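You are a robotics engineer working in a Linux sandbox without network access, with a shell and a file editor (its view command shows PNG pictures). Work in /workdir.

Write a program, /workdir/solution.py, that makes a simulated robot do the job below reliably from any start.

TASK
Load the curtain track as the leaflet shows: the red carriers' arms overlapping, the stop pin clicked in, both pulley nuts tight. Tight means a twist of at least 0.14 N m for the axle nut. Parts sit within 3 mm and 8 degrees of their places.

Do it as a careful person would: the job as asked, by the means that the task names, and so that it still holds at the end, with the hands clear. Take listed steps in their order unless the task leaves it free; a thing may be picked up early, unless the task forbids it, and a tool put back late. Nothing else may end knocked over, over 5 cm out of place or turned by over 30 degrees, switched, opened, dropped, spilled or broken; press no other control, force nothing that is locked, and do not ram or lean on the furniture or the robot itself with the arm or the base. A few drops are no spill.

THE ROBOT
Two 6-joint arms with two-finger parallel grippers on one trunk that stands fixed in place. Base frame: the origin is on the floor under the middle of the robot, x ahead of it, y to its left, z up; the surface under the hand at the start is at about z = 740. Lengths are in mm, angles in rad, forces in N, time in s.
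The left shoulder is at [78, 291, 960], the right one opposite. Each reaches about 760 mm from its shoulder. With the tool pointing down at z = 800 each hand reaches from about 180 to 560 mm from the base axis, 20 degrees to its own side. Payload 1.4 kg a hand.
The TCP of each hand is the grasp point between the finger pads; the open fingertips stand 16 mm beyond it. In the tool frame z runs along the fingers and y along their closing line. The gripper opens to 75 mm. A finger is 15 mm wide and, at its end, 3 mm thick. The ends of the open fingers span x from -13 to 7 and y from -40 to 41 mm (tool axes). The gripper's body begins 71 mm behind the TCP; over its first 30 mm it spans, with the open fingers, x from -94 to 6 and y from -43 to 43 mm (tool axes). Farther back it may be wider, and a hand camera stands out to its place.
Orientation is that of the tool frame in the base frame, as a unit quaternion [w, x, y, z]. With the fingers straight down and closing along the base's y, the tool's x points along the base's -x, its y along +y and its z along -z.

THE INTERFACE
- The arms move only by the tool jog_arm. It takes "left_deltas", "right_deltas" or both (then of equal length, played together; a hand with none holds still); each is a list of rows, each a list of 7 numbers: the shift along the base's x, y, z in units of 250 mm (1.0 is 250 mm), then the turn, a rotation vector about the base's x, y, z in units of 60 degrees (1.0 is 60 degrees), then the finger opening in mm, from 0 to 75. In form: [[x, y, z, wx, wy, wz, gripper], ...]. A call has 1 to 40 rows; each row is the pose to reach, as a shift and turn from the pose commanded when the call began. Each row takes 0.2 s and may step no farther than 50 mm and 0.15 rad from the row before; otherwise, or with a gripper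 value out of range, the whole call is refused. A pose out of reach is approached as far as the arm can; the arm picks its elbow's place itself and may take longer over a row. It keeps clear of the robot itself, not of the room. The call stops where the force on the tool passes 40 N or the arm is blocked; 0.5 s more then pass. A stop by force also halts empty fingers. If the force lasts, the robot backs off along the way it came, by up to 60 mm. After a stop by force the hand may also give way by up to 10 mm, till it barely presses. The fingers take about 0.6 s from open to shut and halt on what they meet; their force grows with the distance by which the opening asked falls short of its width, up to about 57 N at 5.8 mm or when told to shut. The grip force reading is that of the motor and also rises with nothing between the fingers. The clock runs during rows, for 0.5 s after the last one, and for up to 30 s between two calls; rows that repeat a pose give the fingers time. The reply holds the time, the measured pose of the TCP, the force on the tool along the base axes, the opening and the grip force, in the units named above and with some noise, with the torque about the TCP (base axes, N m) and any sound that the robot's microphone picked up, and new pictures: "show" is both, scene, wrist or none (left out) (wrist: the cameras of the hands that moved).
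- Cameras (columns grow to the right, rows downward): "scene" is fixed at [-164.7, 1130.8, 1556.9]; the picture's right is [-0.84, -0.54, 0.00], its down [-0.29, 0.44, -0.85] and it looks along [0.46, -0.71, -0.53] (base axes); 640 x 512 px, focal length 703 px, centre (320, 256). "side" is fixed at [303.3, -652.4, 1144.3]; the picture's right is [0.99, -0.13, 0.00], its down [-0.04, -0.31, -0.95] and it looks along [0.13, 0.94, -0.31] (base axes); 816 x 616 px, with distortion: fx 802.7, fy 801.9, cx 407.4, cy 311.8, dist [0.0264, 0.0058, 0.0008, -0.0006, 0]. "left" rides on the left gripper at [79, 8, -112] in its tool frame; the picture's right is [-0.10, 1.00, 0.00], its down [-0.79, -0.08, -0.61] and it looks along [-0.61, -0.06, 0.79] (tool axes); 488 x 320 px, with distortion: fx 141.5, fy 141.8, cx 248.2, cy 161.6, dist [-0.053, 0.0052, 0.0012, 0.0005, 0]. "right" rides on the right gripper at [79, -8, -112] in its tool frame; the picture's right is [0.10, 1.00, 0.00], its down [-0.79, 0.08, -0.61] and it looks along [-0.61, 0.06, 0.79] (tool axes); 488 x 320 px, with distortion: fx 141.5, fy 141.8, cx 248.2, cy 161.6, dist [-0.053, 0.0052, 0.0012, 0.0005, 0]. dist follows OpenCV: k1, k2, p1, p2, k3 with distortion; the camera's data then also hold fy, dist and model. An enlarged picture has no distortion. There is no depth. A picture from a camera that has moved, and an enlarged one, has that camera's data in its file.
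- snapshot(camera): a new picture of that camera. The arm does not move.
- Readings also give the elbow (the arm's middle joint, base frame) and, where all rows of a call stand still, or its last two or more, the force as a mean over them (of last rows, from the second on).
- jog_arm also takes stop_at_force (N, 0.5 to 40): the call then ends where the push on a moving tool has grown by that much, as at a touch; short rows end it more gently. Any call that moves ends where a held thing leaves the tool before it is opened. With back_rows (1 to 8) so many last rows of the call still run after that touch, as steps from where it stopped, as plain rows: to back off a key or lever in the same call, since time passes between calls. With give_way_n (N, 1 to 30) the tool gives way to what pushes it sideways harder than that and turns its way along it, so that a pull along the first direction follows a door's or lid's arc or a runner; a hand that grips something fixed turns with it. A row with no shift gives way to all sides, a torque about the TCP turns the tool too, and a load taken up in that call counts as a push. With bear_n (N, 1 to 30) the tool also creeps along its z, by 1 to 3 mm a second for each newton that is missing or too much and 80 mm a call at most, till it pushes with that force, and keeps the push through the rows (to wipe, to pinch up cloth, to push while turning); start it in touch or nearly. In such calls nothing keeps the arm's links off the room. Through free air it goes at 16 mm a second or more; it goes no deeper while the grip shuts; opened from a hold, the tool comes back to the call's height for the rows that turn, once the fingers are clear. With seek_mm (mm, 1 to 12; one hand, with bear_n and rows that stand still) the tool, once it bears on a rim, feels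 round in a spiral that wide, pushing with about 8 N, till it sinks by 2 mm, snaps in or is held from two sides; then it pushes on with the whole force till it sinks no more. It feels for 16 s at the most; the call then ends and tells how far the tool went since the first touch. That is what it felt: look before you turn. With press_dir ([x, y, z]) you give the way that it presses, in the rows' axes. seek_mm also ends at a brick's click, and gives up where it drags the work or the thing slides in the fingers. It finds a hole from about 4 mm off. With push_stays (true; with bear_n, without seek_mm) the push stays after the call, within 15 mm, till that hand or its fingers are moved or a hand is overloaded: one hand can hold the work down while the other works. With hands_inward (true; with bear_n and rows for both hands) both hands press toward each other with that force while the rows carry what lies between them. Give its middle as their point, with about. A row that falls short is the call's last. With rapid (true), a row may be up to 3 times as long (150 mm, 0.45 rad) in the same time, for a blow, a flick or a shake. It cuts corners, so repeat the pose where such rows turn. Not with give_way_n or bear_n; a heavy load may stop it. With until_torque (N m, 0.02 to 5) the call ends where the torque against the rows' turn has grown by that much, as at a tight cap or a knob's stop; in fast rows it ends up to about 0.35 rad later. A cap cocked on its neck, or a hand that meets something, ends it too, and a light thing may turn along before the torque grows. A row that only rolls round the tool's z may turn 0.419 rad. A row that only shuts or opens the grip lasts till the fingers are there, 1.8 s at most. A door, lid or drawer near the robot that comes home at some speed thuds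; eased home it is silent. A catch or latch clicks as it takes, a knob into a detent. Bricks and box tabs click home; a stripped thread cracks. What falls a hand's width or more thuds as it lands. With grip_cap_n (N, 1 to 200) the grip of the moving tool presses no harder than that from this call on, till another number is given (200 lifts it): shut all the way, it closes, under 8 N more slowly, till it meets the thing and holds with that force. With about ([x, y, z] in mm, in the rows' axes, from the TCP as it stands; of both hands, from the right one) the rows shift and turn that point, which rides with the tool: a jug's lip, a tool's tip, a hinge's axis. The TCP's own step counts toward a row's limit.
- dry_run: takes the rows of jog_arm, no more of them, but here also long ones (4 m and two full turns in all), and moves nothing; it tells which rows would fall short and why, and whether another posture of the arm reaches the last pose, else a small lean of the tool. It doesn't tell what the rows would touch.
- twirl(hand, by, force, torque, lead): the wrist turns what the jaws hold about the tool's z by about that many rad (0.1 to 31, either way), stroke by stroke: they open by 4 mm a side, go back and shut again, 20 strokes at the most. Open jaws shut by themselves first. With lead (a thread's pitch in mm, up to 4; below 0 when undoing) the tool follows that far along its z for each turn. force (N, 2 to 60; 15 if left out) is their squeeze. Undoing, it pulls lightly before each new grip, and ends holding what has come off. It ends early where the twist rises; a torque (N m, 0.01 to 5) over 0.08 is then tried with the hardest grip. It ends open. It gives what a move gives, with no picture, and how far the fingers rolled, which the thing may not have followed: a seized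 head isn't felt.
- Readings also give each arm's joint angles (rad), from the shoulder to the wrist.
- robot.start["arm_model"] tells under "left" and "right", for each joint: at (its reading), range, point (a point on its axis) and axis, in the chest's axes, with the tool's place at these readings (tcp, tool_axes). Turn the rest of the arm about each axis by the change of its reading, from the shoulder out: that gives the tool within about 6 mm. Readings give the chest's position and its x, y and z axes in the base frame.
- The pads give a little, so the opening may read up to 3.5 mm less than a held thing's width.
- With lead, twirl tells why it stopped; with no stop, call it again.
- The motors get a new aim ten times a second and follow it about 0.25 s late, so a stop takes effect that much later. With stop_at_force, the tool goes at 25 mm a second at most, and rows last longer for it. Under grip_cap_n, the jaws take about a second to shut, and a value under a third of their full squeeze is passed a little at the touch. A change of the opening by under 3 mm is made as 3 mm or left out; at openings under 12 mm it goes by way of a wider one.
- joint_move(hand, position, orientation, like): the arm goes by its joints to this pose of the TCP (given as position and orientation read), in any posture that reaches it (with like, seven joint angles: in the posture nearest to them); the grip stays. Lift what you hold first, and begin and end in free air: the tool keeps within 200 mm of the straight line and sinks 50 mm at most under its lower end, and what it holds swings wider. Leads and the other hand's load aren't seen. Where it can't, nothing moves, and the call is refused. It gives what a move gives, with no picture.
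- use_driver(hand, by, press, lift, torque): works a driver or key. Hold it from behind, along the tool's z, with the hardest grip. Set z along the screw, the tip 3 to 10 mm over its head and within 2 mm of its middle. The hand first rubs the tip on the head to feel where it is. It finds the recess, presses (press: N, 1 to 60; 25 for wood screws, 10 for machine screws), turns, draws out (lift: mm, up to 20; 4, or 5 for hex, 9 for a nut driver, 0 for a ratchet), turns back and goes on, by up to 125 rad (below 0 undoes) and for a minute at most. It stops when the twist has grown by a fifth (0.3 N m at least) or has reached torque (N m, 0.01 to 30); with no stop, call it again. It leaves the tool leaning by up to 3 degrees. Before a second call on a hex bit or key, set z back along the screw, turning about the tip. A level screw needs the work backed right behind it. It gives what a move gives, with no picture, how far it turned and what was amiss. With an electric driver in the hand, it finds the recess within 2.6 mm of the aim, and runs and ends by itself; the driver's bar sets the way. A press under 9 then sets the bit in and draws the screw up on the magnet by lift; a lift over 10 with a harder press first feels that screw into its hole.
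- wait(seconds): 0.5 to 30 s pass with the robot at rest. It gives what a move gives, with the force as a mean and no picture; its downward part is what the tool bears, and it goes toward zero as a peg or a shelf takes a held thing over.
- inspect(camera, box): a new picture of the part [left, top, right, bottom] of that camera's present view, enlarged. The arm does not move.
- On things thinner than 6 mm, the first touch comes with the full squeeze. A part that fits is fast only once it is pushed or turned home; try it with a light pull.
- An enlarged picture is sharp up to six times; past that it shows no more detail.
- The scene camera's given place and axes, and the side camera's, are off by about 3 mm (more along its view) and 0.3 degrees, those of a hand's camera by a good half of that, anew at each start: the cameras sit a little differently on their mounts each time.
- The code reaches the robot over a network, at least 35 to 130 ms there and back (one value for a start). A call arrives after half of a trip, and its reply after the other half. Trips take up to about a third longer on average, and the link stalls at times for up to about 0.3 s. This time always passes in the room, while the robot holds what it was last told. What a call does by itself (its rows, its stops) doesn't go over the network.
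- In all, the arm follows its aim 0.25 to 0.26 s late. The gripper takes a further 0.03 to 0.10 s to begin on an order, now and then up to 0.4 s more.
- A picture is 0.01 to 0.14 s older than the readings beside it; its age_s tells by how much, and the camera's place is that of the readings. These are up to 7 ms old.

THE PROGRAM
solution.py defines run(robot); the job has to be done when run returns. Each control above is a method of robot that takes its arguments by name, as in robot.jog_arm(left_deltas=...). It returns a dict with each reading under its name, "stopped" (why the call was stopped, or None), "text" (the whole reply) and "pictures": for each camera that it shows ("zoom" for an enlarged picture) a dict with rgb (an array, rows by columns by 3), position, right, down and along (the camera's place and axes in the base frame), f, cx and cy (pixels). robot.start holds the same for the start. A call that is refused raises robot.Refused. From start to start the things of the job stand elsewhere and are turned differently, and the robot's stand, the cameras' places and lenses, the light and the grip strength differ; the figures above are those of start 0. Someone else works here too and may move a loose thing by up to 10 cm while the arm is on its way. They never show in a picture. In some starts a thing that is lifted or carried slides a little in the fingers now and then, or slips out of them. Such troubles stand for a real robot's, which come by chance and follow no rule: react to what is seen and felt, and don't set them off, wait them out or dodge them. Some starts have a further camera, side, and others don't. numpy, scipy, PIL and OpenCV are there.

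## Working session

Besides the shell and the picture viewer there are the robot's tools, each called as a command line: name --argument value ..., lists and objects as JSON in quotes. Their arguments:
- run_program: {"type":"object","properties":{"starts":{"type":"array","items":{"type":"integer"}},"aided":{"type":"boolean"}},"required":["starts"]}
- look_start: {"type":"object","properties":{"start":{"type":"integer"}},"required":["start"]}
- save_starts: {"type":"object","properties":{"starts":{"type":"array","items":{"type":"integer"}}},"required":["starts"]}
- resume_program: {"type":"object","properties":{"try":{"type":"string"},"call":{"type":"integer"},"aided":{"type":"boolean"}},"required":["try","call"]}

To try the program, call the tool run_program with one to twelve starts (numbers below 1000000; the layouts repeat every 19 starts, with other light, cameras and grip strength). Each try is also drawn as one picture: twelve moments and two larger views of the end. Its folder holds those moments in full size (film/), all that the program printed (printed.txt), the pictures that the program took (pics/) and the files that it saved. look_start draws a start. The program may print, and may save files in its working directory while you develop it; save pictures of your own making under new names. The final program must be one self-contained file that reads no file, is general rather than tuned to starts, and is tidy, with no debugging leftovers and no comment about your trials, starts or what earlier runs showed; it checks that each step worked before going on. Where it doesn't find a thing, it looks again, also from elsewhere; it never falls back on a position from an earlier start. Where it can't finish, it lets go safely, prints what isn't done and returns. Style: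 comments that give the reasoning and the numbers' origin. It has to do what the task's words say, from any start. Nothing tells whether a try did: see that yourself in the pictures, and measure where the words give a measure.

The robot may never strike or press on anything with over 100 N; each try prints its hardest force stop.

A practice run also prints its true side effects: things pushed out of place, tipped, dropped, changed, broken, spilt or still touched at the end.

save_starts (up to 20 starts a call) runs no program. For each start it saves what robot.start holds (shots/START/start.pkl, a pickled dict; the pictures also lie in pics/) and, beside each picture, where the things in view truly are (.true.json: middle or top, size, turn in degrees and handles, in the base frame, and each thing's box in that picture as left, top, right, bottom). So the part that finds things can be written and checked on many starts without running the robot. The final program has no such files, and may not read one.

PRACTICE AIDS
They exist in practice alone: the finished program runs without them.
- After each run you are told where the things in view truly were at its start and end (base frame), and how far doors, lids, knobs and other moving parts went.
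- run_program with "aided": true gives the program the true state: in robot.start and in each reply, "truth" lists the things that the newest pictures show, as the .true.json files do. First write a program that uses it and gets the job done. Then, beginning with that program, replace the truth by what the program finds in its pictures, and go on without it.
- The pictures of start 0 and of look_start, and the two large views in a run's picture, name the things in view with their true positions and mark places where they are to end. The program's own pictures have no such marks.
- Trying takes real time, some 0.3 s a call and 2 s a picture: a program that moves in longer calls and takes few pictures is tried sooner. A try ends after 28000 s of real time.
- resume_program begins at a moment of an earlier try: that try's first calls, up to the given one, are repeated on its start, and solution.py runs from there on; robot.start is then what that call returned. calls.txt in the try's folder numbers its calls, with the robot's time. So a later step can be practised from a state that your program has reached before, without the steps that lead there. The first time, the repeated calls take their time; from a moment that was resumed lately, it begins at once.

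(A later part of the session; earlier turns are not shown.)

```bash
cd /workdir && ls -la . src tools runs && wc -l src/*.py tools/*.py
```

```text
.:
total 44
drwxr-xr-x  8 agent agent 4096 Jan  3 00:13 .
drwxr-xr-x 22 root  root  4096 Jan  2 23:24 ..
-rw-r--r--  1 agent agent  911 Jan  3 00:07 lay.py
drwxr-xr-x  2 agent agent 4096 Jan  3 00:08 pics
drwxr-xr-x 14 agent agent 4096 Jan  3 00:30 runs
drwxr-xr-x 21 agent agent 4096 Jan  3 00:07 shots
-rw-r--r--  1 agent agent 4206 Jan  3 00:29 solution.py
drwxr-xr-x  2 agent agent 4096 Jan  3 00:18 src
drwxr-xr-x  3 agent agent 4096 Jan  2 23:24 start0
drwxr-xr-x  2 agent agent 4096 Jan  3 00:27 tools

runs:
total 56
drwxr-xr-x 14 agent agent 4096 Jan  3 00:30 .
drwxr-xr-x  8 agent agent 4096 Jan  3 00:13 ..
drwxr-xr-x  4 agent agent 4096 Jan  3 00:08 002_start5
drwxr-xr-x  4 agent agent 4096 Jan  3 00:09 003_start15
drwxr-xr-x  4 agent agent 4096 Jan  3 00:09 003_start18
drwxr-xr-x  4 agent agent 4096 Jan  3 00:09 003_start2
drwxr-xr-x  4 agent agent 4096 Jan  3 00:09 003_start6
drwxr-xr-x  4 agent agent 4096 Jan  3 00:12 004_start6
drwxr-xr-x  4 agent agent 4096 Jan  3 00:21 005_start13
drwxr-xr-x  4 agent agent 4096 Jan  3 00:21 005_start3
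drwxr-xr-x  4 agent agent 4096 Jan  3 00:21 005_start6
drwxr-xr-x  4 agent agent 4096 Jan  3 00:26 006_start6
drwxr-xr-x  4 agent agent 4096 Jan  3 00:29 007_start6
drwxr-xr-x  4 agent agent 4096 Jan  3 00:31 008_start6

src:
total 32
drwxr-xr-x 2 agent agent 4096 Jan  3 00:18 .
drwxr-xr-x 8 agent agent 4096 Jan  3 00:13 ..
-rw-r--r-- 1 agent agent 6916 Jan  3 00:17 10_geom.py
-rw-r--r-- 1 agent agent 3786 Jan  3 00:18 20_shapes.py
-rw-r--r-- 1 agent agent 9848 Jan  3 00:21 30_vision.py

tools:
total 40
drwxr-xr-x 2 agent agent 4096 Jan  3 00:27 .
drwxr-xr-x 8 agent agent 4096 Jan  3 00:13 ..
-rw-r--r-- 1 agent agent 1630 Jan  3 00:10 base0.py
-rw-r--r-- 1 agent agent 1534 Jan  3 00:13 dev.py
-rw-r--r-- 1 agent agent 2221 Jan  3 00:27 fitfinger.py
-rw-r--r-- 1 agent agent 2240 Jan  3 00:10 kin.py
-rw-r--r-- 1 agent agent  553 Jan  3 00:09 mont.py
-rw-r--r-- 1 agent agent 3465 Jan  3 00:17 shapes.py
-rw-r--r-- 1 agent agent 3200 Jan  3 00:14 tracks.pkl
-rw-r--r-- 1 agent agent 1642 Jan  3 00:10 tri.py
  176 src/10_geom.py
   70 src/20_shapes.py
  182 src/30_vision.py
   26 tools/base0.py
   27 tools/dev.py
   29 tools/fitfinger.py
   44 tools/kin.py
   13 tools/mont.py
   54 tools/shapes.py
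   20 tools/tri.py
  641 total
```

```bash
cd /workdir && cat src/10_geom.py src/20_shapes.py
```

```text
import cv2
import numpy as np
from scipy.spatial.transform import Rotation


# ---------------------------------------------------------------------------------------------
# Poses: 4 x 4 matrices, lengths in mm
# ---------------------------------------------------------------------------------------------

DEG = np.pi / 180


def unit(v):
    return v / np.maximum(np.linalg.norm(v, axis=-1, keepdims=True), 1e-12)


def pose(shift=(0, 0, 0), turn=(0, 0, 0)):
    T = np.eye(4)
    T[:3, :3] = cv2.Rodrigues(np.array(turn, float))[0]
    T[:3, 3] = shift
    return T


def upright(x, y, z, yaw=0.0):
    return pose((x, y, z), (0, 0, yaw))


def inv(T):
    U = np.eye(4)
    U[:3, :3] = T[:3, :3].T
    U[:3, 3] = -T[:3, :3].T @ T[:3, 3]
    return U


def apply(T, points):
    return np.asarray(points, float) @ T[:3, :3].T + T[:3, 3]


def turn_of(T):
    return Rotation.from_matrix(T[:3, :3]).as_rotvec()


def to_six(T):
    return np.r_[T[:3, 3], turn_of(T)]


def from_six(v):
    return pose(v[:3], v[3:])


def yaw_of(T):
    return np.arctan2(T[1, 0] - T[0, 1], T[0, 0] + T[1, 1])


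def tilt_of(T):
    return np.arccos(np.clip(T[2, 2], -1, 1))


def wrap(angle, period=2 * np.pi):
    return (angle + period / 2) % period - period / 2


def shifted(T, by):
    return pose(by) @ T


def between(A, B, share):
    """The pose that lies this share of the straight way from A to B."""
    T = A @ pose(turn=share * turn_of(inv(A) @ B))
    T[:3, 3] = A[:3, 3] + share * (B[:3, 3] - A[:3, 3])
    return T


# ---------------------------------------------------------------------------------------------
# Shapes: unions of convex solids. They predict the edges in a picture and measure clearances.
# ---------------------------------------------------------------------------------------------

class Solid:
    """A convex body stretched over a stack of outlines with equally many corners."""

    def __init__(self, outlines, paint, curved=False, crisp=True):
        rings = np.array(outlines, float)
        ahead = np.roll(rings, -1, axis=1)
        count = rings.shape[1]
        self.rings, self.paint, self.crisp = rings, paint, crisp
        self.centre = rings.mean((0, 1))
        self.radius = np.linalg.norm(rings - self.centre, axis=2).max()
        sides = unit(np.cross(ahead[1:] - rings[:-1], rings[1:] - ahead[:-1]))
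        sides *= np.sign(((rings[:-1] - self.centre) * sides).sum(2, keepdims=True))
        caps = unit(np.cross(rings[[0, -1]], ahead[[0, -1]]).sum(1))
        caps *= np.sign(((rings[[0, -1], 0] - self.centre) * caps).sum(1, keepdims=True))
        self.normals = np.r_[sides.reshape(-1, 3), caps]
        self.offsets = (rings.reshape(-1, 3) @ self.normals.T).max(0)
        # An edge is its two ends and the normals of the two faces that meet in it.
        faces = np.r_[np.tile(caps[0], (1, count, 1)), sides, np.tile(caps[1], (1, count, 1))]
        around = np.stack([rings, ahead, faces[:-1], faces[1:]], 2).reshape(-1, 4, 3)
        along = np.stack([rings[:-1], rings[1:], sides, np.roll(sides, 1, axis=1)], 2).reshape(-1, 4, 3)
        self.edges = np.r_[around, along]
        self.smooth = np.r_[np.zeros(len(around), bool), np.full(len(along), curved)]

    def hit(self, eye, rays):
        """Which unit rays from the eye meet the solid, how far away, and the normal there."""
        to_centre = self.centre - eye
        near = np.flatnonzero(to_centre @ to_centre - np.maximum(rays @ to_centre, 0) ** 2 < self.radius ** 2)
        if not len(near):
            return near, np.zeros(0), np.zeros((0, 3))
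        slope = rays[near] @ self.normals.T + 1e-12
        reach = (self.offsets - self.normals @ eye) / slope
        entries = np.where(slope < 0, reach, -np.inf)
        enter, leave = entries.max(1), np.where(slope > 0, reach, np.inf).min(1)
        met = (enter < leave) & (enter > 0)
        return near[met], enter[met], self.normals[entries[met].argmax(1)]


class Shape:
    def __init__(self, solids, holes=()):
        """holes: (outline, normal) of each bore's mouth; it shows as an edge but hides nothing."""
        self.solids = solids
        edges = [s.edges for s in solids if s.crisp]
        smooth = [s.smooth for s in solids if s.crisp]
        self.first_hole = sum(map(len, edges))
        for rim, normal in holes:
            normals = np.tile(np.array(normal, float), (len(rim), 1))
            edges.append(np.stack([rim, np.roll(rim, -1, axis=0), normals, normals], 1))
            smooth.append(np.zeros(len(rim), bool))
        edges, smooth = np.concatenate(edges), np.concatenate(smooth)
        # Long edges are cut up, so that each piece is nearly straight even in a distorted picture.
        pieces = np.maximum(1, np.ceil(np.linalg.norm(edges[:, 1] - edges[:, 0], axis=1) / 12)).astype(int)
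        self.edge_of = np.repeat(np.arange(len(edges)), pieces)
        self.span = 1.0 / pieces[self.edge_of]
        self.begin = np.concatenate([np.arange(n) / n for n in pieces])
        self.edges, self.smooth = edges, smooth

    def on_edges(self, edge, share):
        ends = self.edges[edge]
        return ends[:, 0] + share[:, None] * (ends[:, 1] - ends[:, 0])


def rectangle(x0, x1, y0, y1, z):
    return [(x0, y0, z), (x1, y0, z), (x1, y1, z), (x0, y1, z)]


def box(xs, ys, zs, paint, crisp=True):
    return Solid([rectangle(*xs, *ys, z) for z in zs], paint, crisp=crisp)


def bevelled(half_x, half_y, cut_x, cut_y, z):
    a, b, c, d = half_x, half_y, half_x - cut_x, half_y - cut_y
    return [(x, y, z) for x, y in ((a, d), (c, b), (-c, b), (-a, d), (-a, -d), (-c, -b), (c, -b), (a, -d))]


def circle(radius, z, x=0.0, y=0.0, corners=40):
    angle = np.arange(corners) * 2 * np.pi / corners
    radius *= 1 + (np.pi / corners) ** 2 / 3  # so that the polygon has the circle's mean radius
    return np.c_[x + radius * np.cos(angle), y + radius * np.sin(angle), np.full(corners, float(z))]


def turned(profile, paint, x=0.0, y=0.0, crisp=True):
    """An upright body of revolution; the profile lists (radius, height)."""
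    return Solid([circle(r, z, x, y) for r, z in profile], paint, curved=True, crisp=crisp)


def cast(bodies, eye, rays):
    """What each ray meets first among (shape, pose) bodies: distance, normal, paint, body's index."""
    depth, normal = np.full(len(rays), 1e9), np.zeros((len(rays), 3))
    paint, which = np.zeros(len(rays), int), np.full(len(rays), -1)
    for index, (shape, T) in enumerate(bodies):
        own_eye, own_rays = apply(inv(T), eye), rays @ T[:3, :3]
        for solid in shape.solids:
            met, distance, facing = solid.hit(own_eye, own_rays)
            if len(met):
                first = distance < depth[met]
                met = met[first]
                depth[met], normal[met] = distance[first], facing[first] @ T[:3, :3].T
                paint[met], which[met] = solid.paint, index
    return depth, normal, paint, which


# ---------------------------------------------------------------------------------------------
# The kit and the hand. Sizes are measured from enlarged pictures. Each thing's origin is under its
# middle; the track's is on the table under its mouth, with y running to the closed end and x
# towards the pulley axles.
# ---------------------------------------------------------------------------------------------

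TABLE_Z = 740.0
METAL, BLACK, WOOD, WHITE, RED, BLUE, BRASS, ORANGE, HAND = range(1, 10)

FLOOR_Z, LIP_Z = 40.0, 58.0     # the channel's floor and the top of its lips
CHANNEL_LENGTH, LEDGE_LENGTH = 360.0, 34.4
PIN_HOLE_Y = 20.8
AXLE_X, AXLE_YS = 52.0, (330.0, 40.0)
SHOULDER_Z, STUD_TOP_Z = 55.5, 67.1
EYE_Z, EYE_RADIUS = 44.0, 10.0  # the eye of a glider or carrier, by whose rim it is held
PULLEY_RADIUS, NUT_RADIUS, DISC_HEIGHT = 24.0, 13.0, 14.0
PIN_SHANK, PIN_LENGTH, PIN_HEAD_RADIUS = 25.0, 38.0, 10.0
PIN_IN_BLOCK_Z = 4.0            # height of the pin's tip while it stands in its wooden block


def track_shape():
    half, end = 16.8, CHANNEL_LENGTH
    solids = [box((-half, half), (-LEDGE_LENGTH, end + 4), (37, FLOOR_Z), METAL),
              box((-half, half), (end, end + 4), (FLOOR_Z, LIP_Z), BLACK)]
    for side in (-1, 1):
        solids += [box((side * 14, side * half), (0, end), (FLOOR_Z, 55), METAL),
                   box((side * 4.2, side * half), (0, end), (55, LIP_Z), METAL)]
    for y in AXLE_YS:
        solids += [box((half, 74.8), (y - 19.9, y + 19.9), (37, FLOOR_Z), BLACK),
                   turned([(6, FLOOR_Z), (6, SHOULDER_Z - 1), (5, SHOULDER_Z)], METAL, AXLE_X, y),
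                   turned([(3.9, SHOULDER_Z), (3.9, STUD_TOP_Z - 0.8), (3.1, STUD_TOP_Z)], METAL, AXLE_X, y)]
    for y in (99.6, 269.7):
        solids.append(box((-44.1, 44.1), (y - 18.4, y + 18.4), (0, 37), WOOD))
    return Shape(solids, [(circle(4, FLOOR_Z, 0, PIN_HOLE_Y), (0, 0, 1))])


def runner_shape(length, paint, with_arm):
    """A glider or a carrier: a foot with tapered ends, a stem and an eye. The arm points to -y."""
    def section(half, height, y):
        return [(-half, y, 0), (half, y, 0), (half, y, height), (-half, y, height)]

    def eye(radius, x):
        return circle(radius, x, 0, EYE_Z, corners=28)[:, [2, 0, 1]]

    end = length / 2
    solids = [Solid([section(11, 12, -end), section(13, 13.5, 3 - end),
                     section(13, 13.5, end - 3), section(11, 12, end)], paint),
              Solid([bevelled(3, 7, 1.5, 2, z) for z in (13.5, 38)], paint),
              Solid([eye(EYE_RADIUS, x) for x in (-3, 3)], paint, curved=True)]
    if with_arm:
        solids += [box((7.1, 9.4), (-45.9, 5.9), (23.6, 35.4), paint),
                   box((2, 7.1), (-5, 5), (23.6, 35.4), paint, crisp=False)]
    return Shape(solids, [(eye(4.45, 3 * side), (side, 0, 0)) for side in (-1, 1)])


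TRACK = track_shape()
GLIDER_LENGTH, CARRIER_LENGTH = 30.0, 44.0
GLIDER = runner_shape(GLIDER_LENGTH, WHITE, with_arm=False)
CARRIER = runner_shape(CARRIER_LENGTH, RED, with_arm=True)
PULLEY = Shape([turned([(PULLEY_RADIUS, 0), (PULLEY_RADIUS, 2), (15, 7)], BLUE),
                turned([(15, 7), (PULLEY_RADIUS, 12), (PULLEY_RADIUS, DISC_HEIGHT)], BLUE),
                turned([(18.5, 2), (18.5, 12)], BLUE, crisp=False)], [(circle(6.5, DISC_HEIGHT), (0, 0, 1))])
NUT = Shape([turned([(8, 0), (8, 4)], BRASS, crisp=False),
             turned([(NUT_RADIUS, 4), (NUT_RADIUS, DISC_HEIGHT)], BRASS)], [(circle(4.3, DISC_HEIGHT), (0, 0, 1))])
PIN = Shape([turned([(2, 0), (3.1, 2), (3.1, PIN_SHANK)], METAL),
             turned([(PIN_HEAD_RADIUS, PIN_SHANK), (PIN_HEAD_RADIUS, PIN_LENGTH - 0.8),
                     (PIN_HEAD_RADIUS - 0.8, PIN_LENGTH)], ORANGE)])
PIN_BLOCK = Shape([box((-20, 20), (-20, 20), (0, 18.5), WOOD)])
```

```bash
cd /workdir && cat src/30_vision.py tools/dev.py tools/base0.py tools/kin.py
```

```text
# ---------------------------------------------------------------------------------------------
# Pictures, and fitting shapes to their edges
# ---------------------------------------------------------------------------------------------

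class View:
    """A picture with its lens data and the pose T that the camera is believed to have had."""

    def __init__(self, picture):
        self.rgb = np.asarray(picture["rgb"], np.float32)
        self.size = np.array(self.rgb.shape[1::-1])
        self.focal = np.array([picture["f"], picture.get("fy", picture["f"])], float)
        # The camera's data count from the picture's corner, arrays from the first pixel's middle.
        self.centre = np.array([picture["cx"], picture["cy"]], float) - 0.5
        self.dist = picture.get("dist")
        self.T = pose(picture["position"])
        axes = np.array([picture["right"], picture["down"], picture["along"]], float).T
        self.T[:3, :3] = Rotation.from_matrix(axes).as_matrix()

    @property
    def eye(self):
        return self.T[:3, 3]

    def project(self, points):
        local = (np.asarray(points, float) - self.eye) @ self.T[:3, :3]
        flat = np.clip(local[..., :2] / np.maximum(local[..., 2:], 1e-3), -4, 4)
        if self.dist is not None:
            k1, k2, p1, p2, k3 = self.dist
            x, y = flat[..., 0], flat[..., 1]
            r2 = x * x + y * y
            gain = 1 + r2 * (k1 + r2 * (k2 + r2 * k3))
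            flat = np.stack([x * gain + 2 * p1 * x * y + p2 * (r2 + 2 * x * x),
                             y * gain + p1 * (r2 + 2 * y * y) + 2 * p2 * x * y], -1)
        return flat * self.focal + self.centre

    def holds(self, pixels, margin=2):
        return ((pixels >= margin) & (pixels <= self.size - 1 - margin)).all(-1)


def sample(image, pixels):
    """The image's values at a two-dimensional array of pixel places."""
    return cv2.remap(image, pixels.astype(np.float32), None, cv2.INTER_LINEAR, borderMode=cv2.BORDER_REPLICATE)


class Outline:
    """Points on those edges of a posed shape that must show in a view, `spacing` pixels apart."""

    def __init__(self, view, shape, T, others=(), spacing=4.0):
        self.view = view
        ends = shape.edges
        to_eye = apply(inv(T), view.eye) - ends[:, 0]
        front = (ends[:, 2:] * to_eye[:, None]).sum(2) > 0
        shows = np.where(shape.smooth, front[:, 0] ^ front[:, 1], front.any(1))[shape.edge_of]
        edge, begin, span = shape.edge_of[shows], shape.begin[shows], shape.span[shows]
        a = view.project(apply(T, shape.on_edges(edge, begin)))
        b = view.project(apply(T, shape.on_edges(edge, begin + span)))
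        length = np.linalg.norm(b - a, axis=1) * (view.holds(a) | view.holds(b))
        total = np.r_[0, np.cumsum(length)]
        marks = np.arange(spacing / 2, total[-1], spacing)
        piece = np.searchsorted(total, marks) - 1
        edge, share = edge[piece], begin[piece] + span[piece] * (marks - total[piece]) / length[piece]
        points, tangents = shape.on_edges(edge, share), unit(ends[edge, 1] - ends[edge, 0])

        # A ray is cast just to either side: an edge shows if nothing hides it and its sides differ.
        to_point = apply(T, points) - view.eye
        distance = np.linalg.norm(to_point, axis=1)
        aside = 0.06 * unit(np.cross(to_point, tangents @ T[:3, :3].T))
        hits = cast([(shape, T), *others], view.eye, unit(np.r_[to_point - aside, to_point + aside]))
        depth, normal, paint, _ = (np.stack(np.split(h, 2)) for h in hits)
        step = abs(depth[0] - depth[1]) > 3
        differ = step | (paint[0] != paint[1]) | ((normal[0] * normal[1]).sum(1) < 0.6) | (edge >= shape.first_hole)
        keep = differ & (depth.min(0) > distance - 1.2) & view.holds(view.project(to_point + view.eye))
        self.edge, self.share = edge[keep], share[keep]
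        self.points, self.tangents, self.paints = points[keep], tangents[keep], paint[:, keep]
        self.place(T)

    def __len__(self):
        return len(self.points)

    def place(self, T):
        self.pixels = self.view.project(apply(T, self.points))
        self.along = unit(self.view.project(apply(T, self.points + 0.05 * self.tangents)) - self.pixels)
        self.across = np.c_[-self.along[:, 1], self.along[:, 0]]

    def find_edges(self, reach):
        """Notes the strongest changes of colour within `reach` pixels across each point."""
        offsets = np.arange(-np.ceil(reach) - 1.5, np.ceil(reach) + 1.6, 0.5)
        line = self.pixels[:, None] + offsets[:, None] * self.across[:, None]
        profile = np.mean([sample(self.view.rgb, line + s * self.along[:, None]) for s in (-1.5, -0.5, 0.5, 1.5)], 0)
        change = np.linalg.norm(profile[:, 3:] - profile[:, :-3], axis=2) / 1.5
        before, here, after = change[:, :-2], change[:, 1:-1], change[:, 2:]
        strength = np.where((here > before) & (here >= after), here, 0)
        place = offsets[1:-4] + 0.75 + 0.25 * (after - before) / np.maximum(2 * here - before - after, 1e-6)
        best = np.argsort(-strength, axis=1)[:, :4]
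        strength = np.take_along_axis(strength, best, 1)
        self.found = np.where(strength > 0, np.take_along_axis(place, best, 1), 0)
        # Grain makes up to about 4 grey levels a pixel; a faint edge beside a strong one is its halo.
        self.trust = np.clip((strength - 4) / 10, 0, 1) * np.sqrt(strength / (strength[:, :1] + 1e-6))

    def misses(self, T, scale):
        """For a pose: how far each point is from its likeliest edge, and that match's weight."""
        moved = ((self.view.project(apply(T, self.points)) - self.pixels) * self.across).sum(1)
        miss = self.found - moved[:, None]
        weight = self.trust * np.exp(-0.5 * (miss / scale) ** 2)
        rows, best = np.arange(len(miss)), weight.argmax(1)
        return miss[rows, best], weight[rows, best]

    def slopes(self, T):
        """Pixels across the edge for each small shift and turn of the shape in its own axes."""
        by_shift = np.stack([((self.view.project(apply(T, self.points + d)) - self.pixels) * self.across).sum(1)
                             for d in 0.01 * np.eye(3)], 1) / 0.01
        return np.c_[by_shift, np.cross(self.points, by_shift)]


class Fit:
    """The pose near a guess at which a shape's edges lie on the edges of the pictures.

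    `doubt` is the guess's standard deviation (three shifts, three turns, in the shape's axes) or
    its covariance; `scales` are the tolerances of the rounds in pixels, from coarse to fine.
    """

    def __init__(self, views, shape, guess, doubt, others=(), scales=(4, 2, 1, 0.7), start=None, spacing=4.0):
        doubt = np.asarray(doubt, float)
        prior = np.linalg.inv(doubt) if doubt.ndim == 2 else np.diag(doubt ** -2.0)
        self.T = guess if start is None else start
        self.information, self.support, self.count = np.zeros((6, 6)), 0.0, 0
        for round_, scale in enumerate(scales):
            if round_ in (0, len(scales) - 2):
                self.outlines = [o for o in (Outline(v, shape, self.T, others, spacing) for v in views) if len(o)]
            if not self.outlines:
                return
            for outline in self.outlines:
                outline.place(self.T)
                outline.find_edges(2.5 * scale + 1)
            slopes = np.concatenate([o.slopes(self.T) for o in self.outlines])
            for _ in range(6):
                miss, weight = np.concatenate([o.misses(self.T, scale) for o in self.outlines], 1)
                # Neighbouring points share their errors, so each counts for a fraction only.
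                weighted = slopes.T * weight / (2 * scale) ** 2
                self.information = weighted @ slopes
                pull = weighted @ miss - prior @ to_six(inv(guess) @ self.T)
                self.T = self.T @ from_six(np.linalg.solve(self.information + prior, pull))
            self.support, self.count = weight.mean(), len(weight)


def grid(*axes):
    return np.stack(np.meshgrid(*axes, indexing="ij"), -1).reshape(-1, len(axes))


def steps(reach, step):
    count = int(np.ceil(reach / step))
    return np.arange(-count, count + 1) * step


def search(view, shape, poses, reach, blur, others=(), keep=3):
    """Slides each pose's outline across the picture by up to `reach` pixels; gives the best poses."""
    soft = cv2.GaussianBlur(view.rgb, (0, 0), blur)
    gain = np.hypot(blur, 0.8) / 8
    by_x, by_y = cv2.Sobel(soft, -1, 1, 0) * gain, cv2.Sobel(soft, -1, 0, 1) * gain
    # One map of edge strength for each of 12 directions; capped, so that faint edges count too.
    whole = np.sqrt((by_x ** 2 + by_y ** 2).sum(2))
    maps = []
    for angle in np.arange(12) * np.pi / 12:
        across = np.linalg.norm(by_x * np.cos(angle) + by_y * np.sin(angle), axis=2)
        maps.append((across / (whole + 1e-3)) ** 4 * whole / (whole + 8))
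    maps = np.pad(np.array(maps, np.float32), ((0, 0), (1, 1), (1, 1)), constant_values=0.2)
    slides = grid(steps(reach, blur), steps(reach, blur))
    results = []
    for T in poses:
        outline = Outline(view, shape, T, others, spacing=3 * blur)
        if len(outline) < 8:
            continue
        which = np.round(np.arctan2(outline.across[:, 1], outline.across[:, 0]) * 12 / np.pi).astype(int) % 12
        at = np.clip(np.round(outline.pixels + slides[:, None]).astype(int) + 1, 0, view.size + 1)
        score = maps[which, at[..., 1], at[..., 0]].mean(1)
        depth = np.median(apply(inv(view.T) @ T, outline.points)[:, 2])
        for _ in range(2):
            best = score.argmax()
            results.append((score[best], shifted(T, view.T[:3, :2] @ (slides[best] / view.focal) * depth)))
            score[np.linalg.norm(slides - slides[best], axis=1) < 4 * blur] = 0
    return [T for _, T in sorted(results, key=lambda r: -r[0])[:keep]]
import glob,json,pickle,sys,os
_src=''.join(open(f).read() for f in sorted(glob.glob('/workdir/src/[0-8]*.py')))
open('/tmp/lib_%d.py'%os.getpid(),'w').write(_src)
exec(compile(_src,'/tmp/lib_%d.py'%os.getpid(),'exec'))
from PIL import Image
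np.set_printoptions(precision=2,suppress=True,linewidth=200)
def loadpic(f):
    c=json.load(open(f[:-4]+'.json'));c['rgb']=np.array(Image.open(f).convert('RGB'));return View(c)
def draw(view,bodies,others=(),k=2,col=(255,0,255)):
    im=cv2.resize(view.rgb.astype(np.uint8),None,fx=k,fy=k,interpolation=cv2.INTER_CUBIC)
    for i,(s,T) in enumerate(bodies):
        o=Outline(view,s,T,list(others)+[b for j,b in enumerate(bodies) if j!=i],spacing=7/k)
        for p in o.pixels: cv2.circle(im,tuple(int(x) for x in np.round(((p+.5)*k-.5)*16)),14,col,-1,cv2.LINE_AA,4)
    return im
def sheet(ims,cols,out='/workdir/pics/m.png',labels=None):
    h=max(i.shape[0] for i in ims);w=max(i.shape[1] for i in ims)
    W=np.zeros((h*((len(ims)+cols-1)//cols),w*cols,3),np.uint8)
    for k,i in enumerate(ims):
        i=np.ascontiguousarray(i).astype(np.uint8)
        if labels: cv2.putText(i,str(labels[k]),(3,14),0,0.45,(0,0,0),3);cv2.putText(i,str(labels[k]),(3,14),0,0.45,(255,255,0),1)
        W[k//cols*h:k//cols*h+i.shape[0],k%cols*w:k%cols*w+i.shape[1]]=i
    Image.fromarray(W).save(out)
def truth(s):
    T={}
    for f in glob.glob(f'/workdir/shots/{s%19}/pics/*.true.json'):
        for t in json.load(open(f))['things']: T[(t['name'],tuple(t['centre']))]=t
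    return list(T.values())
import numpy as np, pickle, time, os
from scipy.spatial.transform import Rotation as Rot
def rot(v): return Rot.from_rotvec(v).as_matrix()
def tool(az,lean): return rot([0,0,np.radians(az)])@rot([0,-np.radians(lean),0])@np.diag([-1.,1,-1])
def Rq(q): return Rot.from_quat([*q[1:],q[0]]).as_matrix()
class X:
    def __init__(s,robot):
        s.r=robot;s.last=robot.start;s.log=[('start',{},robot.start,None)]
        s.cmd={h:s.pose(h) for h in('left','right')}
    def pose(s,h): return np.array(s.last[h+'_position']),Rq(s.last[h+'_orientation'])
    def call(s,n,**k):
        t=time.time();r=getattr(s.r,n)(**k);r['real']=time.time()-t
        if 'left_position' in r or 'right_position' in r: s.last={**s.last,**r}
        s.log.append((n,k,r,dict(s.cmd)));return r
    def go(s,h,p,R,g=75,step=30,hold=1,**k):
        p0,R0=s.cmd[h];d=np.array(p)-p0;w=Rot.from_matrix(R@R0.T).as_rotvec()
        n=int(max(1,np.ceil(np.linalg.norm(d)/step),np.ceil(np.linalg.norm(w)/0.1)))
        rows=[[*(d*f/250),*(w*f/(np.pi/3)),g] for f in list(np.arange(1,n+1)/n)+[1]*hold]
        s.cmd[h]=(np.array(p,float),R)
        return s.call('jog_arm',**{h+'_deltas':[[float(x) for x in r] for r in rows]},**k)
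    def zoomat(s,cam,P,z=6):
        c=s.r.start['pictures'][cam];H,W=c['rgb'].shape[:2]
        d=np.asarray(P,float)-c['position'];u=c['cx']+c['f']*(d@c['right'])/(d@c['along']);v=c['cy']+c['f']*(d@c['down'])/(d@c['along'])
        w,h=W/z/2,H/z/2;u=np.clip(u,w,W-w);v=np.clip(v,h,H-h)
        return s.call('inspect',camera=cam,box=[float(x) for x in(u-w,v-h,u+w,v+h)])
    def save(s): pickle.dump(s.log,open('log.pkl','wb'))
import numpy as np,pickle
from scipy.spatial.transform import Rotation as Rot
def rot(v): return Rot.from_rotvec(v).as_matrix()
class Kin:
    def __init__(s,m,chest=(0,0,960)):
        use=[i for i,r in enumerate(m['range']) if r[1]>r[0]]; s.use=use
        s.at=np.array(m['at'])[use]; s.rng=np.array(m['range'])[use]
        s.pt=np.array(m['point'])[use]+chest; s.ax=np.array(m['axis'])[use]; s.ax/=np.linalg.norm(s.ax,axis=1)[:,None]
        s.tcp=np.array(m['tcp'])+chest; s.R=Rot.from_matrix(np.array(m['tool_axes']).T).as_matrix()
    def fk(s,q):
        R=np.eye(3);t=np.zeros(3);P=[];A=[]
        Rs=rot(s.ax*(q-s.at)[:,None])
        for i in range(6):
            P.append(R@s.pt[i]+t);A.append(R@s.ax[i])
            t=t+R@(s.pt[i]-Rs[i]@s.pt[i]);R=R@Rs[i]
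        return R@s.tcp+t,R@s.R,np.array(P),np.array(A)
    def ik(s,p,R,q=None):
        q=s.at.copy() if q is None else q.copy()
        for it in range(80):
            pp,RR,P,A=s.fk(q)
            e=np.r_[p-pp,200*Rot.from_matrix(R@RR.T).as_rotvec()]
            if np.linalg.norm(e)<0.01: break
            J=np.r_[np.cross(A,pp-P).T,200*A.T]
            d=np.linalg.solve(J.T@J+20*np.eye(6),J.T@e)
            d*=min(1,0.3/abs(d).max())
            q=np.clip(q+d,s.rng[:,0],s.rng[:,1]); q[2]=min(q[2],2.93)
        return q,np.linalg.norm(e)
def tool(az,lean):
    "az: heading of the tool's -x, lean>0: fingers point away from the camera side (deg)"
    return rot([0,0,np.radians(az)])@rot([0,-np.radians(lean),0])@np.diag([-1.,1,-1])
if __name__=='__main__':
    d=pickle.load(open('shots/0/start.pkl','rb'))
    K={h:Kin(d['arm_model'][h]) for h in('left','right')}
    np.set_printoptions(precision=2,suppress=True,linewidth=200)
    for h,p in [('left',(576,22,826)),('left',(628,80,805)),('left',(628,368,805)),('right',(576,22,826))]:
        print(h,p,'(elbow angle; full stretch 2.97)')
        azs=range(-180,180,15)
        print('    ',' '.join(f'{a:4d}' for a in azs))
        for lean in (-50,-40,-30,-20,-10,0,10,20,30,40,50,60):
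            row=[]
            for az in azs:
                q,e=K[h].ik(np.array(p,float),tool(az,lean))
                row.append(f'{q[2]:4.1f}' if e<0.1 else '   .')
            print(f'{lean:4d}',' '.join(row))
```

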